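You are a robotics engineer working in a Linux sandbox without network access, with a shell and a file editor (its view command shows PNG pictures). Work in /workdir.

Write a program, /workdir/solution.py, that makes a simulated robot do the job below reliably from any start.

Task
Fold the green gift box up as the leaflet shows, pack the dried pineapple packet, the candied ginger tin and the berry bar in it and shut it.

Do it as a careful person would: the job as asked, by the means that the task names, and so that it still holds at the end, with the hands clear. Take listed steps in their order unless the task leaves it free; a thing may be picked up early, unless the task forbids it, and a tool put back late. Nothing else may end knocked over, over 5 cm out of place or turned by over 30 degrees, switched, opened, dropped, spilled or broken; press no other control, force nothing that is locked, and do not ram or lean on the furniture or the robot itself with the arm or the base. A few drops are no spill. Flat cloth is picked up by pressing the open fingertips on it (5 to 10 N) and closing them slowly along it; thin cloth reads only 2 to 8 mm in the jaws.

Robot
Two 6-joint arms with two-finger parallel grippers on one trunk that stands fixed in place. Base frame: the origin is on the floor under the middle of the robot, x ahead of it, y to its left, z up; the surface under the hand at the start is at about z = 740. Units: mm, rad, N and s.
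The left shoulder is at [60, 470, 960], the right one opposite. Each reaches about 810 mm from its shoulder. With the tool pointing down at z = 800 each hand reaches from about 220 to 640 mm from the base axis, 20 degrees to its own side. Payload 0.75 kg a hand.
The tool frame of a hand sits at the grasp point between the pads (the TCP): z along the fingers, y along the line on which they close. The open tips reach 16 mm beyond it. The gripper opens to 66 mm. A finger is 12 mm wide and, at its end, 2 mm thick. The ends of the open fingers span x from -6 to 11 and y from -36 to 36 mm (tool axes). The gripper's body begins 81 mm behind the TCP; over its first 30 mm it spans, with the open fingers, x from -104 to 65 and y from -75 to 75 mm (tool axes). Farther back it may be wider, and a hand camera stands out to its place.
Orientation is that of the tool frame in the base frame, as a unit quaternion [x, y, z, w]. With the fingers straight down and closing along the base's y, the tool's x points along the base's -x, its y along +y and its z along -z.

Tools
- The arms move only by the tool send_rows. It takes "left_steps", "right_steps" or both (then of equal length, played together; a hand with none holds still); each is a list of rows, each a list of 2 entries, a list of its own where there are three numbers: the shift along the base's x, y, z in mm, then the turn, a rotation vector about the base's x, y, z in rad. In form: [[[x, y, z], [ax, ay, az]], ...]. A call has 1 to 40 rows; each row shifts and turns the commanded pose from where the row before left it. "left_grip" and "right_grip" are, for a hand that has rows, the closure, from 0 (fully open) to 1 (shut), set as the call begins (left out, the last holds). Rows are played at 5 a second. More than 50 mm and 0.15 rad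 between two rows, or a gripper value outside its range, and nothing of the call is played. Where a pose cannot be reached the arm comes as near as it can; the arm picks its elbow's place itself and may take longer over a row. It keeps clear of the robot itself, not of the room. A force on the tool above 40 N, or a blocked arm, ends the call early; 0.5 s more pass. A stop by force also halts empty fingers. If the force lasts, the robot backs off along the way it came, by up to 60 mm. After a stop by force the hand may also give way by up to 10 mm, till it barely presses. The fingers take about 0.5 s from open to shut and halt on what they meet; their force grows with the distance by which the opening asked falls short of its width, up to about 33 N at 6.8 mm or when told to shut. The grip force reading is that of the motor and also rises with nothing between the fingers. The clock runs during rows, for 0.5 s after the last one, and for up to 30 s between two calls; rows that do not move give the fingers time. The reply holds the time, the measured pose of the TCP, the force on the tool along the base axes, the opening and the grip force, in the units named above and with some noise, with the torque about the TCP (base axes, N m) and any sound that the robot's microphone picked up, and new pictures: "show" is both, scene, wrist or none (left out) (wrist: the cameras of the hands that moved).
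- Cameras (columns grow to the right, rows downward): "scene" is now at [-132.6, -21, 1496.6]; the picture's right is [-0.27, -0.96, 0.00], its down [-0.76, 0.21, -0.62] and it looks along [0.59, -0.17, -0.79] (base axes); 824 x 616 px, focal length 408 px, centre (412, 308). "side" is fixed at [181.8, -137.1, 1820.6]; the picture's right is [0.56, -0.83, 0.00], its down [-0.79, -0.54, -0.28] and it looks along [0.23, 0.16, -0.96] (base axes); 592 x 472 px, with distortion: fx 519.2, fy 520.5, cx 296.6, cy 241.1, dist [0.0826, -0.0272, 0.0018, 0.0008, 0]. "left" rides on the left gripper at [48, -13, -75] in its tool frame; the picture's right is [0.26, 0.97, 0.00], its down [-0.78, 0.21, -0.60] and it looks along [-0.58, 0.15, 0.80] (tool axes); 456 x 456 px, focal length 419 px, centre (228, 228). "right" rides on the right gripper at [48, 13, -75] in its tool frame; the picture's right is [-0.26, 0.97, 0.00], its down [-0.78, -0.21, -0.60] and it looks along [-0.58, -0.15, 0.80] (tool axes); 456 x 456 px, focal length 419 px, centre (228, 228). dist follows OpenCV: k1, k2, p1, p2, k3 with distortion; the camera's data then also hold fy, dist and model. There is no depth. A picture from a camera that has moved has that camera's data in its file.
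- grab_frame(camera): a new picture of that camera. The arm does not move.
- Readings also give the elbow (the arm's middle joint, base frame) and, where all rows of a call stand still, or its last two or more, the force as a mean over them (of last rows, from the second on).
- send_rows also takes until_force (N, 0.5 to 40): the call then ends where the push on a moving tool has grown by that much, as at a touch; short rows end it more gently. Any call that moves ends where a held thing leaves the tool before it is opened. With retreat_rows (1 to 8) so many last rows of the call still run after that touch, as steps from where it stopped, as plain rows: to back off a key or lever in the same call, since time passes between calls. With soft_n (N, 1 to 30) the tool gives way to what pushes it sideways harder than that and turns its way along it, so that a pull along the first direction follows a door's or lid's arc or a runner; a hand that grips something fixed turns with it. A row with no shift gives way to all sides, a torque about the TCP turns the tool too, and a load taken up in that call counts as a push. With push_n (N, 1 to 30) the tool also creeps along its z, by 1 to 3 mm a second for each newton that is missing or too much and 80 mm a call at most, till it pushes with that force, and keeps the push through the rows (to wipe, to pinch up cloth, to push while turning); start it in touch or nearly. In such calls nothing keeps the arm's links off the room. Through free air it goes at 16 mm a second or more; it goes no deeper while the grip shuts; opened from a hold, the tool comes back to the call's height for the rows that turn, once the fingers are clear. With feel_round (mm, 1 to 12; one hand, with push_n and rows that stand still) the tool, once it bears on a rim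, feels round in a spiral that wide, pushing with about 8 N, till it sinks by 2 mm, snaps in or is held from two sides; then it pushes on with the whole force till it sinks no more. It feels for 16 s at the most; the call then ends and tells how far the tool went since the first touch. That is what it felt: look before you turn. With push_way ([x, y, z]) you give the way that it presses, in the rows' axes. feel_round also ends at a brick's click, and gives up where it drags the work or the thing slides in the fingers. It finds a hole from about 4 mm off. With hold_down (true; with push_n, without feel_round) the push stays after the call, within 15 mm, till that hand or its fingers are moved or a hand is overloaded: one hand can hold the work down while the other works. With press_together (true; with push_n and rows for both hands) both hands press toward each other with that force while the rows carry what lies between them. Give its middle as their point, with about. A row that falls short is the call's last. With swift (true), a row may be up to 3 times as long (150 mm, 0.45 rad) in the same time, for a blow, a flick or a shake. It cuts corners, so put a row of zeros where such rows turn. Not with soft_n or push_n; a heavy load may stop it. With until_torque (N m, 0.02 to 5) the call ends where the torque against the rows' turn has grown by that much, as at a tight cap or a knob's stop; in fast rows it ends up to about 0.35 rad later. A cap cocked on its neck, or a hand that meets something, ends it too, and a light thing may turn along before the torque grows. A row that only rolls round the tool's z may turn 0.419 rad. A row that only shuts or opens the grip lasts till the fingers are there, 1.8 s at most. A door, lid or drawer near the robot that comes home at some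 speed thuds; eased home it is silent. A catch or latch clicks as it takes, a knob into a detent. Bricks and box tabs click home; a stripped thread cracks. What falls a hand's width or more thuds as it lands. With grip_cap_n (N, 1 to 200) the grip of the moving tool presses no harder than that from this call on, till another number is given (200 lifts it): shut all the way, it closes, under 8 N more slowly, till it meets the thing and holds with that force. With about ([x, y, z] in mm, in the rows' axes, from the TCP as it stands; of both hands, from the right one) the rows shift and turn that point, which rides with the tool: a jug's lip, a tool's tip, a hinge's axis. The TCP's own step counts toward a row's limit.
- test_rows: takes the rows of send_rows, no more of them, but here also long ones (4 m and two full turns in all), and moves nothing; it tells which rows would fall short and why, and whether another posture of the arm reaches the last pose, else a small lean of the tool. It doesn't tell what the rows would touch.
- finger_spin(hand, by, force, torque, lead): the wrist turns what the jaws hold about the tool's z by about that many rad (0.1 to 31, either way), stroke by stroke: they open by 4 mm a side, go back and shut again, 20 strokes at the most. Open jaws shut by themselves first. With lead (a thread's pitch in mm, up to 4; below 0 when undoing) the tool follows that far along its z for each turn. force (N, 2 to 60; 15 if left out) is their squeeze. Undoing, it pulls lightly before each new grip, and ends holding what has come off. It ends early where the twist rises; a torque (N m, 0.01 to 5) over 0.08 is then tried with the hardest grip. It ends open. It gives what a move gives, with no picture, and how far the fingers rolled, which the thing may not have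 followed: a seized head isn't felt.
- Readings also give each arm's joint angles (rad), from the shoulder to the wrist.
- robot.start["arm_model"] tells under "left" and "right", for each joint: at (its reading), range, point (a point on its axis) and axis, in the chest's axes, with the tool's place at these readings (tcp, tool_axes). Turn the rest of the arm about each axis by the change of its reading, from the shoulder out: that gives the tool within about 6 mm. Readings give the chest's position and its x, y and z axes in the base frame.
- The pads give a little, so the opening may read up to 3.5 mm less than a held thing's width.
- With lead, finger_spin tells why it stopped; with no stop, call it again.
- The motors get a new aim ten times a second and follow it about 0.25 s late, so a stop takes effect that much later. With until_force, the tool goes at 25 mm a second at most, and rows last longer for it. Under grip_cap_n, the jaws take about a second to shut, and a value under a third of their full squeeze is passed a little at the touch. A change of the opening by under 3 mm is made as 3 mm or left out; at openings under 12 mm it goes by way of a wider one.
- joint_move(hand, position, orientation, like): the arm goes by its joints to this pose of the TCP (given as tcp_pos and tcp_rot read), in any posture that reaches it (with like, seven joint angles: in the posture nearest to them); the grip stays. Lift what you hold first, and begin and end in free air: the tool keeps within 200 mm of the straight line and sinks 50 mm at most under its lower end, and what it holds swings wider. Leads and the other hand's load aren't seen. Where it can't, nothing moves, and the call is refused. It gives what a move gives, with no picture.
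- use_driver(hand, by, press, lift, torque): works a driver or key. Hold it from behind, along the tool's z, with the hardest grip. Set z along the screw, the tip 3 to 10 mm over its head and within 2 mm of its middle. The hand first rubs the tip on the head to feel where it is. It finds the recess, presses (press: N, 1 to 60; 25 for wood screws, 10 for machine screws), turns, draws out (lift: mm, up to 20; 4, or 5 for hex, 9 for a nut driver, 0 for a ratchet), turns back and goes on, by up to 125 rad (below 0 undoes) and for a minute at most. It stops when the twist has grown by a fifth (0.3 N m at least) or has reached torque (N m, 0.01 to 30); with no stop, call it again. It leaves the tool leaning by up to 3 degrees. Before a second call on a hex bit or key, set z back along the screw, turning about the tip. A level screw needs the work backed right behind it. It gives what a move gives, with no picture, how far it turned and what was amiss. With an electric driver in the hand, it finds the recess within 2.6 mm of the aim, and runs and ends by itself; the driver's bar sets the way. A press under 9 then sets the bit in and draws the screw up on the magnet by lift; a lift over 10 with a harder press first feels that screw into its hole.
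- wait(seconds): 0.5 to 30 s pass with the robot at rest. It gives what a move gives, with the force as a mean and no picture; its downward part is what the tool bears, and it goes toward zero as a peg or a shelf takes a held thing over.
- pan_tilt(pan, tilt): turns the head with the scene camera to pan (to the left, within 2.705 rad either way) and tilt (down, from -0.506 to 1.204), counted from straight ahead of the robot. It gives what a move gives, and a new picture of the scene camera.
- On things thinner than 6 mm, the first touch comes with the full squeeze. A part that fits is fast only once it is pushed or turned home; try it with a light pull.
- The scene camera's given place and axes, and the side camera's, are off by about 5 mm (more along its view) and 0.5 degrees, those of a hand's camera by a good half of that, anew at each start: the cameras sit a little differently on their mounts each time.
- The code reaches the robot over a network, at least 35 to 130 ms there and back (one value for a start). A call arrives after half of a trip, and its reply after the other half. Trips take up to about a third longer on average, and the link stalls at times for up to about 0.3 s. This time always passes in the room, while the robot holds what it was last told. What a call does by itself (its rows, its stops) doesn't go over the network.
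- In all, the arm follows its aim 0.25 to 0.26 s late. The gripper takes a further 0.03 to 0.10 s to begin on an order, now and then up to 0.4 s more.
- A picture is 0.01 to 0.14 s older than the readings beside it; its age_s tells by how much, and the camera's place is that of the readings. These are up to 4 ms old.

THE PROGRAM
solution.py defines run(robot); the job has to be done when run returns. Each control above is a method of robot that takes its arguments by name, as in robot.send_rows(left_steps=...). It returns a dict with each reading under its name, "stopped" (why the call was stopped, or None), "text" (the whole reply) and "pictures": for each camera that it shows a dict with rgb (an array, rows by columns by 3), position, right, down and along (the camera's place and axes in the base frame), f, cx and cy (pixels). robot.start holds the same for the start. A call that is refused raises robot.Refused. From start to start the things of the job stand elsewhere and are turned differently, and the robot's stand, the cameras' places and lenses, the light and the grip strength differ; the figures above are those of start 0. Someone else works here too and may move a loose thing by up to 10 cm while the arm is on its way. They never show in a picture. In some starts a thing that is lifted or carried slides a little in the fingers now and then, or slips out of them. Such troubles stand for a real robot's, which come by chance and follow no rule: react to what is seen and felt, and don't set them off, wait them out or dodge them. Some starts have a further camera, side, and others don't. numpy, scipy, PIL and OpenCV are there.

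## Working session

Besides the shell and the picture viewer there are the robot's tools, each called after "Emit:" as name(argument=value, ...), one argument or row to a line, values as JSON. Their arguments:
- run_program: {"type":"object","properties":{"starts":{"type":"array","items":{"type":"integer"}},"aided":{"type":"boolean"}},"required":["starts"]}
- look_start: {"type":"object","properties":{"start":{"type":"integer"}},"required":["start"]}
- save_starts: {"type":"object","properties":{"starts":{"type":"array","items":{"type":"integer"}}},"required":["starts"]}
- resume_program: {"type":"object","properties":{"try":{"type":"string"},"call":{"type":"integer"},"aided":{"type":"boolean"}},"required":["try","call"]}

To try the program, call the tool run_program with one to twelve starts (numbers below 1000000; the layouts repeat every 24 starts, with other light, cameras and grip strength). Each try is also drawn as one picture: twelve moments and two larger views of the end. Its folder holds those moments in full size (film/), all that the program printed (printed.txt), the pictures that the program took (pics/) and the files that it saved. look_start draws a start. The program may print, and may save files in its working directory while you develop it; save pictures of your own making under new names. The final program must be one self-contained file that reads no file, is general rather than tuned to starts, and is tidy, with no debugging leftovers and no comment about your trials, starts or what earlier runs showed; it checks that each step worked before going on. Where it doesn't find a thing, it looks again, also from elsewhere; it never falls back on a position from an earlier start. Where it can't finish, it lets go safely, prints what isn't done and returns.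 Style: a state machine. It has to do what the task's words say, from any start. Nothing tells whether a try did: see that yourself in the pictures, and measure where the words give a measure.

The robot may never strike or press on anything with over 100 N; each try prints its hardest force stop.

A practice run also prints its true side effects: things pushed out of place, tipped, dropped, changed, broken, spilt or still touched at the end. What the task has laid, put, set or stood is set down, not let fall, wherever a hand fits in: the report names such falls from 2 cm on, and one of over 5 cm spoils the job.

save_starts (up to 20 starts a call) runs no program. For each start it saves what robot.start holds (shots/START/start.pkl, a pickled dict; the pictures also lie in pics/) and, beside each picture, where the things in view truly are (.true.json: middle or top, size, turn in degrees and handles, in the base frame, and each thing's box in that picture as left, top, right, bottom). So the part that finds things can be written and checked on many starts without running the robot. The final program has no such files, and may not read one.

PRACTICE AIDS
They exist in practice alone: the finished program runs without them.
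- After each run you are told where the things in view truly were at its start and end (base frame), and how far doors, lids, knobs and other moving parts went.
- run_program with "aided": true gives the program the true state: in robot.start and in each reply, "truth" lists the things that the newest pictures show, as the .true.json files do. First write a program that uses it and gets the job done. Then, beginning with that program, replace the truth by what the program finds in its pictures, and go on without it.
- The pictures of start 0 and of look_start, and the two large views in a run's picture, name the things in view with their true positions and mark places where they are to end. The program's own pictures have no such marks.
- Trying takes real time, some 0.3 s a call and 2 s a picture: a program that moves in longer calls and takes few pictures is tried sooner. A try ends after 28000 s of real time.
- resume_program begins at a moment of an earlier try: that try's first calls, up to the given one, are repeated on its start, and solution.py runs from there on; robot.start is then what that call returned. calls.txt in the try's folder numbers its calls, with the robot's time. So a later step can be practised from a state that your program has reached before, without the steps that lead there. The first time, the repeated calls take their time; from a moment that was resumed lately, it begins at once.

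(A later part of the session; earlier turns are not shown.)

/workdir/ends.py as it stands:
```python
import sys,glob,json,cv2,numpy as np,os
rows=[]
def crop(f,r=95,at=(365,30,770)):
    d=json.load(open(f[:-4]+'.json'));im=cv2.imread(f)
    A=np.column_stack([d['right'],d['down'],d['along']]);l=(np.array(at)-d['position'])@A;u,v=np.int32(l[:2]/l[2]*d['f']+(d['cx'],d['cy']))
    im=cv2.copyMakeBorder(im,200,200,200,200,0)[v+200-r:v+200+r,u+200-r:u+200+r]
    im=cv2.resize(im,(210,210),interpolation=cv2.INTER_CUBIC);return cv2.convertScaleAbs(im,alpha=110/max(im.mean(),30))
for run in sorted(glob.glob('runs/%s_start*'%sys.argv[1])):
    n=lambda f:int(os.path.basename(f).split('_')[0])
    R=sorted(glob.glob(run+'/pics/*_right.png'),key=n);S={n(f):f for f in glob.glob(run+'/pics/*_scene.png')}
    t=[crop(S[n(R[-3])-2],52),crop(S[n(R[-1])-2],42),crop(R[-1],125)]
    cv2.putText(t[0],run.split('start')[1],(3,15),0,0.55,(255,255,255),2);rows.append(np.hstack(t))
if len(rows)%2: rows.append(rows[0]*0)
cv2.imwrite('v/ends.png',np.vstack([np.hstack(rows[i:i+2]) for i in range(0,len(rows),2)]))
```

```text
truly, at the start (base frame, mm): green gift box middle [336.0, -126.0, 741.0], turned -93.0 degrees; dried pineapple packet middle [341.0, 231.0, 753.0], turned -126.0 degrees; green gift box inside top [340.0, -126.0, 742.0], turned -93.0 degrees; candied ginger tin middle [494.0, 229.0, 753.0], turned 179.0 degrees; berry bar middle [639.0, 116.0, 750.0], turned 141.0 degrees; green gift box front wall middle [261.0, -122.0, 741.0], turned to -0.0 degrees (shut 90.0, open 0.0); green gift box back wall middle [412.0, -130.0, 741.0], turned to -0.0 degrees (shut 90.0, open 0.0); green gift box right outer wall middle [330.0, -237.0, 741.0], turned to -0.0 degrees (shut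 90.0, open 0.0); green gift box left inner wall middle [345.0, 38.0, 741.0], turned to 0.0 degrees (shut 90.0, open 0.0); green gift box right front ear middle [256.0, -227.0, 741.0], turned to -0.0 degrees (shut 90.0, open 0.0); green gift box right wall top middle [329.0, -264.0, 741.0], turned to 0.0 degrees (shut 90.0, open 0.0); green gift box right back ear middle [405.0, -235.0, 741.0], turned to 0.0 degrees (shut 90.0, open 0.0); green gift box left wall top middle [344.0, 12.0, 741.0], turned to -0.0 degrees (shut 90.0, open 0.0); green gift box left outer wall middle [342.0, -15.0, 741.0], turned to -0.0 degrees (shut 90.0, open 0.0); green gift box left front ear middle [268.0, -17.0, 741.0], turned to -0.0 degrees (shut 90.0, open 0.0); green gift box right inner wall middle [327.0, -291.0, 741.0], turned to 0.0 degrees (shut 90.0, open 0.0)
truly, at the end (base frame, mm): green gift box middle [361.0, 28.0, 741.0], turned -89.0 degrees; dried pineapple packet middle [363.0, 25.0, 755.0], turned -90.0 degrees; green gift box inside top [365.0, 28.0, 742.0], turned -89.0 degrees; candied ginger tin middle [361.0, -19.0, 755.0], turned 90.0 degrees; berry bar middle [362.0, 71.0, 752.0], turned 90.0 degrees; filler cap middle [330.0, 340.0, 749.0], turned -90.0 degrees; green gift box left wall top middle [360.0, 112.0, 791.0], turned to 91.3 degrees (shut 90.0, open 0.0); chard marker middle [415.0, 375.0, 775.0], turned -90.0 degrees; green gift box left front ear middle [330.0, 111.0, 765.0], turned to 89.4 degrees (shut 90.0, open 0.0); level float middle [325.0, 415.0, 781.0], turned -90.0 degrees; green gift box left outer wall middle [360.0, 114.0, 766.0], turned to 89.5 degrees (shut 90.0, open 0.0); green gift box left lid wing middle [359.0, 106.0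, 771.0], turned to 88.8 degrees (shut 90.0, open 0.0); green gift box left inner wall middle [360.0, 109.0, 767.0], turned to 87.9 degrees (shut 90.0, open 0.0); green gift box left back ear middle [388.0, 112.0, 764.0], turned to 89.5 degrees (shut 90.0, open 0.0); kale marker middle [465.0, 375.0, 775.0], turned -90.0 degrees; green gift box lid middle [361.0, 28.0, 789.0], turned to 90.9 degrees (shut 90.0, open 0.0)
truly, parts that move: green gift box front wall turns from 90 (shut) to 0 (open) degrees: -0 at the start, -0 to 148.5 on the way, 89.1 at the end; green gift box back wall turns from 90 (shut) to 0 (open) degrees: -0 at the start, -3.6 to 141.8 on the way, 91.4 at the end; green gift box right outer wall turns from 90 (shut) to 0 (open) degrees: -0 at the start, -1.3 to 90.5 on the way, 89.5 at the end; green gift box left inner wall turns from 90 (shut) to 0 (open) degrees: 0 at the start, 0 to 108.5 on the way, 87.9 at the end; green gift box right front ear turns from 90 (shut) to 0 (open) degrees: -0 at the start, -15.7 to 153 on the way, 89.4 at the end; green gift box right wall top turns from 90 (shut) to 0 (open) degrees: 0 at the start, -0.4 to 102.9 on the way, 95.6 at the end; green gift box right back ear turns from 90 (shut) to 0 (open) degrees: 0 at the start, -8.5 to 151 on the way, 89.5 at the end; green gift box left wall top turns from 90 (shut) to 0 (open) degrees: -0 at the start, -0.5 to 100.6 on the way, 91.3 at the end
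Trouble while trying to pack the goods: a move fell short: stopped in row 5 (left hand): the held thing left the tool; the commanded pose is now the measured one
Done: the box is folded, packed and shut

start 7053: the program ran to its end; ended at 1676 s after 684 calls; force stops 0; side effects: none; picture: runs/116_start7053/film.png
truly, at the start (base frame, mm): green gift box middle [399.0, 27.0, 741.0], turned -124.0 degrees; dried pineapple packet middle [285.0, 315.0, 753.0], turned 17.0 degrees; green gift box inside top [403.0, 25.0, 742.0], turned -124.0 degrees; candied ginger tin middle [396.0, 267.0, 753.0], turned -160.0 degrees; berry bar middle [530.0, 200.0, 751.0], turned 179.0 degrees; lamp post middle [531.0, 398.0, 835.0], turned -90.0 degrees; green gift box right outer wall middle [338.0, -65.0, 741.0], turned to -0.0 degrees (shut 90.0, open 0.0); green gift box right wall top middle [323.0, -88.0, 741.0], turned to -0.0 degrees (shut 90.0, open 0.0); lamp post middle [531.0, 452.0, 835.0], turned -90.0 degrees; green gift box right front ear middle [279.0, -19.0, 741.0], turned to -0.0 degrees (shut 90.0, open 0.0); green gift box right back ear middle [403.0, -102.0, 741.0], turned to 0.0 degrees (shut 90.0, open 0.0); green gift box right inner wall middle [308.0, -110.0, 741.0], turned to -0.0 degrees (shut 90.0, open 0.0); green gift box front wall middle [336.0, 69.0, 741.0], turned to -0.0 degrees (shut 90.0, open 0.0); green gift box back wall middle [463.0, -15.0, 741.0], turned to -0.0 degrees (shut 90.0, open 0.0); kale marker middle [415.0, 425.0, 775.0], turned -90.0 degrees; basil marker middle [465.0, 425.0, 775.0], turned -90.0 degrees
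truly, at the end (base frame, mm): green gift box middle [363.0, 31.0, 741.0], turned -91.0 degrees; dried pineapple packet middle [365.0, 25.0, 755.0], turned 89.0 degrees; green gift box inside top [367.0, 31.0, 742.0], turned -91.0 degrees; candied ginger tin middle [363.0, -17.0, 755.0], turned 109.0 degrees; berry bar middle [365.0, 73.0, 752.0], turned 90.0 degrees; green gift box left wall top middle [365.0, 114.0, 791.0], turned to 90.7 degrees (shut 90.0, open 0.0); green gift box left front ear middle [335.0, 115.0, 765.0], turned to 89.4 degrees (shut 90.0, open 0.0); vent cap middle [420.0, -375.0, 750.0], turned -90.0 degrees; green gift box left outer wall middle [365.0, 117.0, 766.0], turned to 89.5 degrees (shut 90.0, open 0.0); green gift box left lid wing middle [363.0, 109.0, 771.0], turned to 88.8 degrees (shut 90.0, open 0.0); green gift box left inner wall middle [365.0, 112.0, 767.0], turned to 88.4 degrees (shut 90.0, open 0.0); filler cap middle [280.0, 390.0, 749.0], turned -90.0 degrees; chard marker middle [365.0, 425.0, 775.0], turned -90.0 degrees; green gift box left back ear middle [393.0, 114.0, 764.0], turned to 89.5 degrees (shut 90.0, open 0.0); kale marker middle [415.0, 425.0, 775.0], turned -90.0 degrees; lamp post middle [531.0, 398.0, 835.0], turned -90.0 degrees
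truly, parts that move: green gift box right outer wall turns from 90 (shut) to 0 (open) degrees: -0 at the start, -1 to 90.5 on the way, 89.5 at the end; green gift box right wall top turns from 90 (shut) to 0 (open) degrees: -0 at the start, -0.5 to 100.7 on the way, 95 at the end; green gift box right front ear turns from 90 (shut) to 0 (open) degrees: -0 at the start, -24.8 to 151.8 on the way, 89.4 at the end; green gift box right back ear turns from 90 (shut) to 0 (open) degrees: 0 at the start, -13.3 to 151.4 on the way, 89.5 at the end; green gift box right inner wall turns from 90 (shut) to 0 (open) degrees: -0 at the start, -0 to 105.6 on the way, 84.2 at the end; green gift box front wall turns from 90 (shut) to 0 (open) degrees: -0 at the start, -0 to 151.6 on the way, 89 at the end; green gift box back wall turns from 90 (shut) to 0 (open) degrees: -0 at the start, -3.4 to 144.1 on the way, 91.4 at the end; green gift box right lid wing turns from 90 (shut) to 0 (open) degrees: 0 at the start, 0 to 147.7 on the way, 88.8 at the end
Done: the box is folded, packed and shut

start 7054: the program ran to its end; ended at 1963 s after 776 calls; force stops 0; side effects: none; picture: runs/116_start7054/film.png
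truly, at the start (base frame, mm): green gift box middle [460.0, -219.0, 741.0], turned -178.0 degrees; dried pineapple packet middle [384.0, -49.0, 753.0], turned -11.0 degrees; green gift box inside top [461.0, -223.0, 742.0], turned -178.0 degrees; candied ginger tin middle [518.0, 109.0, 753.0], turned -97.0 degrees; berry bar middle [612.0, 119.0, 750.0], turned -179.0 degrees; green gift box right front ear middle [353.0, -148.0, 741.0], turned to -0.0 degrees (shut 90.0, open 0.0); green gift box right wall top middle [322.0, -223.0, 741.0], turned to -0.0 degrees (shut 90.0, open 0.0); green gift box right inner wall middle [296.0, -224.0, 741.0], turned to -0.0 degrees (shut 90.0, open 0.0); green gift box right outer wall middle [350.0, -222.0, 741.0], turned to -0.0 degrees (shut 90.0, open 0.0); filler cap middle [380.0, 190.0, 749.0], turned -90.0 degrees; green gift box front wall middle [458.0, -143.0, 741.0], turned to 0.0 degrees (shut 90.0, open 0.0); green gift box right back ear middle [358.0, -297.0, 741.0], turned to 0.0 degrees (shut 90.0, open 0.0); chard marker middle [465.0, 225.0, 775.0], turned -90.0 degrees; level float middle [375.0, 265.0, 781.0], turned -90.0 degrees; green gift box back wall middle [463.0, -295.0, 741.0], turned to -0.0 degrees (shut 90.0, open 0.0); green gift box right lid wing middle [370.0, -374.0, 741.0], turned to 0.0 degrees (shut 90.0, open 0.0)
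truly, at the end (base frame, mm): green gift box middle [361.0, 33.0, 741.0], turned -90.0 degrees; dried pineapple packet middle [359.0, 29.0, 755.0], turned 90.0 degrees; green gift box inside top [365.0, 33.0, 742.0], turned -90.0 degrees; candied ginger tin middle [360.0, -13.0, 755.0], turned 172.0 degrees; berry bar middle [366.0, 74.0, 752.0], turned 90.0 degrees; level float middle [375.0, 265.0, 781.0], turned -90.0 degrees; green gift box left wall top middle [362.0, 117.0, 791.0], turned to 91.6 degrees (shut 90.0, open 0.0); filler cap middle [380.0, 190.0, 749.0], turned -90.0 degrees; chard marker middle [465.0, 225.0, 775.0], turned -90.0 degrees; green gift box left outer wall middle [362.0, 119.0, 766.0], turned to 89.5 degrees (shut 90.0, open 0.0); green gift box left lid wing middle [361.0, 111.0, 771.0], turned to 88.8 degrees (shut 90.0, open 0.0); green gift box left front ear middle [332.0, 117.0, 765.0], turned to 89.4 degrees (shut 90.0, open 0.0); green gift box left inner wall middle [362.0, 114.0, 767.0], turned to 87.5 degrees (shut 90.0, open 0.0); green gift box left back ear middle [390.0, 117.0, 764.0], turned to 89.5 degrees (shut 90.0, open 0.0); kale marker middle [515.0, 225.0, 775.0], turned -90.0 degrees; green gift box lid middle [361.0, 33.0, 789.0], turned to 91.0 degrees (shut 90.0, open 0.0)
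truly, parts that move: green gift box right front ear turns from 90 (shut) to 0 (open) degrees: -0 at the start, -16.8 to 152.3 on the way, 89.4 at the end; green gift box right wall top turns from 90 (shut) to 0 (open) degrees: -0 at the start, -0.6 to 100.9 on the way, 95.7 at the end; green gift box right inner wall turns from 90 (shut) to 0 (open) degrees: -0 at the start, -0.1 to 96.3 on the way, 83.5 at the end; green gift box right outer wall turns from 90 (shut) to 0 (open) degrees: -0 at the start, -1.6 to 90.5 on the way, 89.5 at the end; green gift box front wall turns from 90 (shut) to 0 (open) degrees: 0 at the start, 0 to 148.7 on the way, 89.1 at the end; green gift box right back ear turns from 90 (shut) to 0 (open) degrees: 0 at the start, -5.1 to 151.9 on the way, 89.5 at the end; green gift box back wall turns from 90 (shut) to 0 (open) degrees: -0 at the start, -3.3 to 140.1 on the way, 91.3 at the end; green gift box right lid wing turns from 90 (shut) to 0 (open) degrees: 0 at the start, 0 to 148.7 on the way, 88.7 at the end
Trouble while trying to bring the flat box to the work place: the pineapple packet is not where it was
Done: the box is folded, packed and shut

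start 7055: the program ran to its end; ended at 1750 s after 704 calls; force stops 0; side effects: none; picture: runs/116_start7055/film.png
truly, at the start (base frame, mm): green gift box middle [491.0, -249.0, 741.0], turned -110.0 degrees; dried pineapple packet middle [401.0, 39.0, 753.0], turned -80.0 degrees; green gift box inside top [495.0, -250.0, 742.0], turned -110.0 degrees; candied ginger tin middle [615.0, 87.0, 753.0], turned -91.0 degrees; berry bar middle [494.0, 113.0, 750.0], turned -130.0 degrees; green gift box front wall middle [420.0, -223.0, 741.0], turned to 0.0 degrees (shut 90.0, open 0.0); green gift box right front ear middle [385.0, -323.0, 741.0], turned to -0.0 degrees (shut 90.0, open 0.0); green gift box left front ear middle [456.0, -124.0, 741.0], turned to -0.0 degrees (shut 90.0, open 0.0); green gift box right outer wall middle [453.0, -353.0, 741.0], turned to -0.0 degrees (shut 90.0, open 0.0); green gift box left outer wall middle [528.0, -144.0, 741.0], turned to -0.0 degrees (shut 90.0, open 0.0); green gift box back wall middle [562.0, -274.0, 741.0], turned to -0.0 degrees (shut 90.0, open 0.0); green gift box right wall top middle [444.0, -379.0, 741.0], turned to -0.0 degrees (shut 90.0, open 0.0); green gift box left wall top middle [537.0, -118.0, 741.0], turned to -0.0 degrees (shut 90.0, open 0.0); green gift box right back ear middle [525.0, -373.0, 741.0], turned to 0.0 degrees (shut 90.0, open 0.0); green gift box left back ear middle [596.0, -175.0, 741.0], turned to 0.0 degrees (shut 90.0, open 0.0); green gift box right inner wall middle [435.0, -404.0, 741.0], turned to -0.0 degrees (shut 90.0, open 0.0)
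truly, at the end (base frame, mm): green gift box middle [368.0, 39.0, 741.0], turned -88.0 degrees; dried pineapple packet middle [369.0, 33.0, 755.0], turned 92.0 degrees; green gift box inside top [372.0, 39.0, 742.0], turned -88.0 degrees; candied ginger tin middle [371.0, -8.0, 755.0], turned 46.0 degrees; berry bar middle [369.0, 82.0, 752.0], turned -88.0 degrees; level float middle [375.0, 265.0, 781.0], turned -90.0 degrees; green gift box left wall top middle [365.0, 123.0, 791.0], turned to 92.2 degrees (shut 90.0, open 0.0); filler cap middle [380.0, 203.0, 749.0], turned -92.0 degrees; green gift box left front ear middle [336.0, 122.0, 765.0], turned to 89.4 degrees (shut 90.0, open 0.0); chard marker middle [465.0, 225.0, 775.0], turned -90.0 degrees; green gift box left outer wall middle [365.0, 125.0, 766.0], turned to 89.5 degrees (shut 90.0, open 0.0); green gift box left lid wing middle [364.0, 117.0, 771.0], turned to 88.8 degrees (shut 90.0, open 0.0); green gift box left inner wall middle [365.0, 120.0, 767.0], turned to 86.9 degrees (shut 90.0, open 0.0); green gift box left back ear middle [393.0, 124.0, 764.0], turned to 89.4 degrees (shut 90.0, open 0.0); kale marker middle [515.0, 225.0, 775.0], turned -90.0 degrees; green gift box lid middle [368.0, 39.0, 789.0], turned to 91.5 degrees (shut 90.0, open 0.0)
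truly, parts that move: green gift box front wall turns from 90 (shut) to 0 (open) degrees: 0 at the start, 0 to 146.2 on the way, 89.4 at the end; green gift box right front ear turns from 90 (shut) to 0 (open) degrees: -0 at the start, -10.7 to 152.8 on the way, 89.4 at the end; green gift box left front ear turns from 90 (shut) to 0 (open) degrees: -0 at the start, -10.7 to 151.2 on the way, 89.4 at the end; green gift box right outer wall turns from 90 (shut) to 0 (open) degrees: -0 at the start, -2.3 to 90.5 on the way, 89.5 at the end; green gift box left outer wall turns from 90 (shut) to 0 (open) degrees: -0 at the start, -1.2 to 90.5 on the way, 89.5 at the end; green gift box back wall turns from 90 (shut) to 0 (open) degrees: -0 at the start, -3.3 to 141.7 on the way, 90.9 at the end; green gift box right wall top turns from 90 (shut) to 0 (open) degrees: -0 at the start, -0.4 to 103.1 on the way, 97.1 at the end; green gift box left wall top turns from 90 (shut) to 0 (open) degrees: -0 at the start, -0.6 to 103.4 on the way, 92.2 at the end
Done: the box is folded, packed and shut
```

```bash
cd /workdir && python3 ends.py 116 && cmp solution.py /tmp/solution_115.py && echo same && wc -l solution.py && python3 -m py_compile solution.py && echo compiled; grep -nE "truth|open\(|pickle|trace|start [0-9]|run [0-9]" solution.py | head
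```

```text
same
2695 solution.py
compiled
```

View /workdir/v/ends.png

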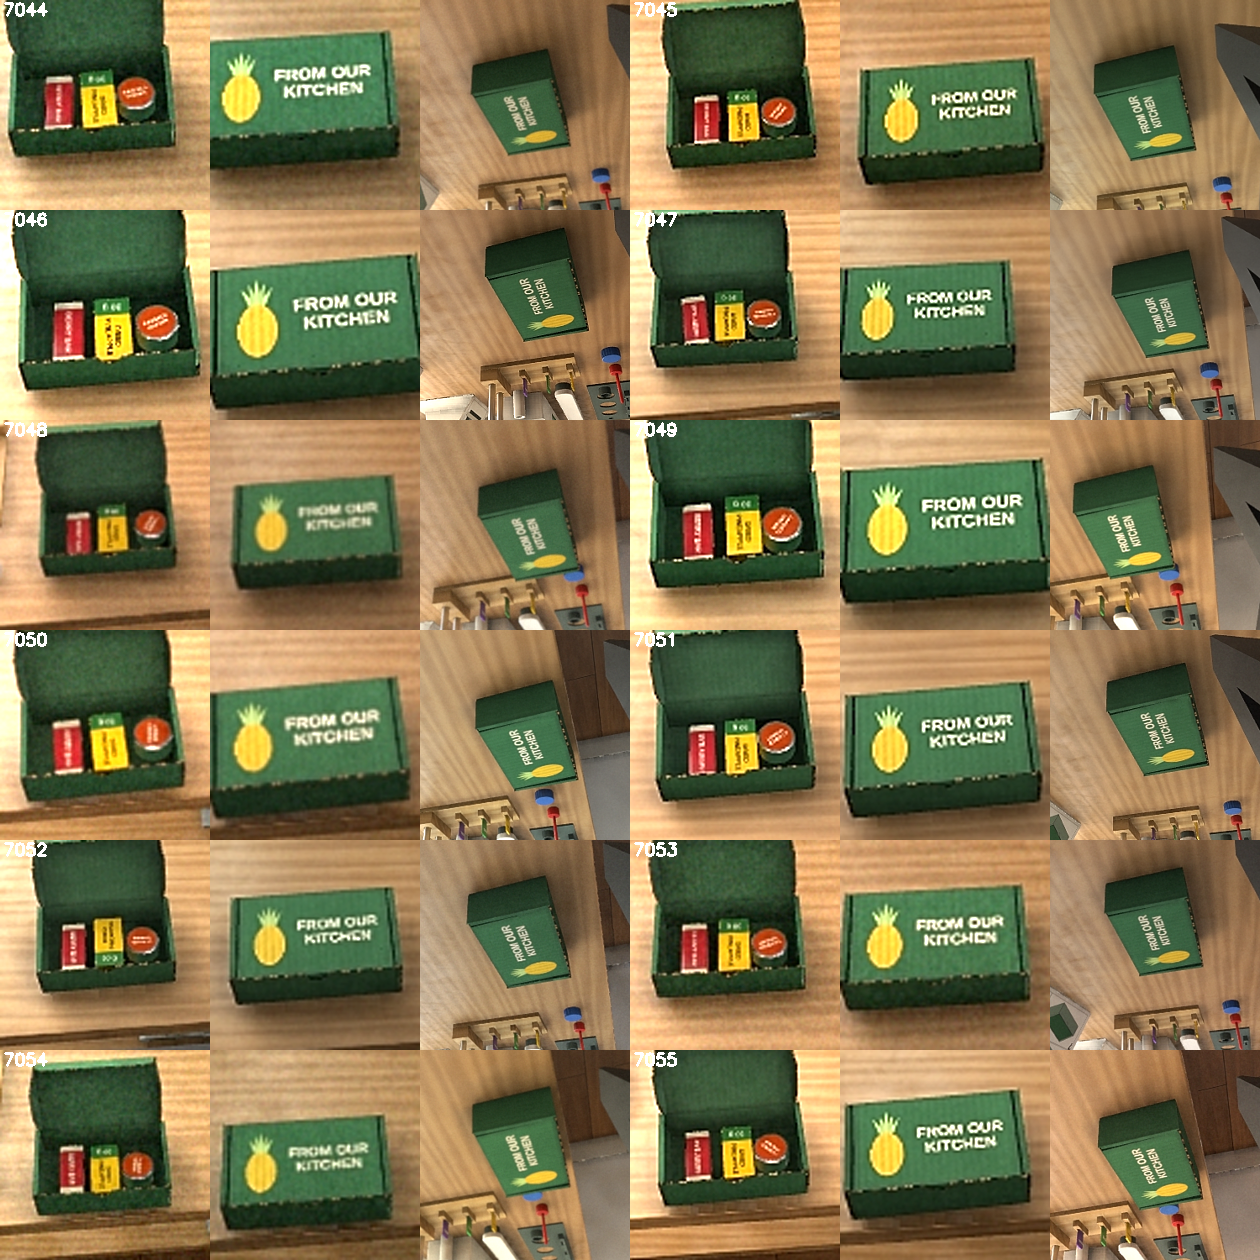

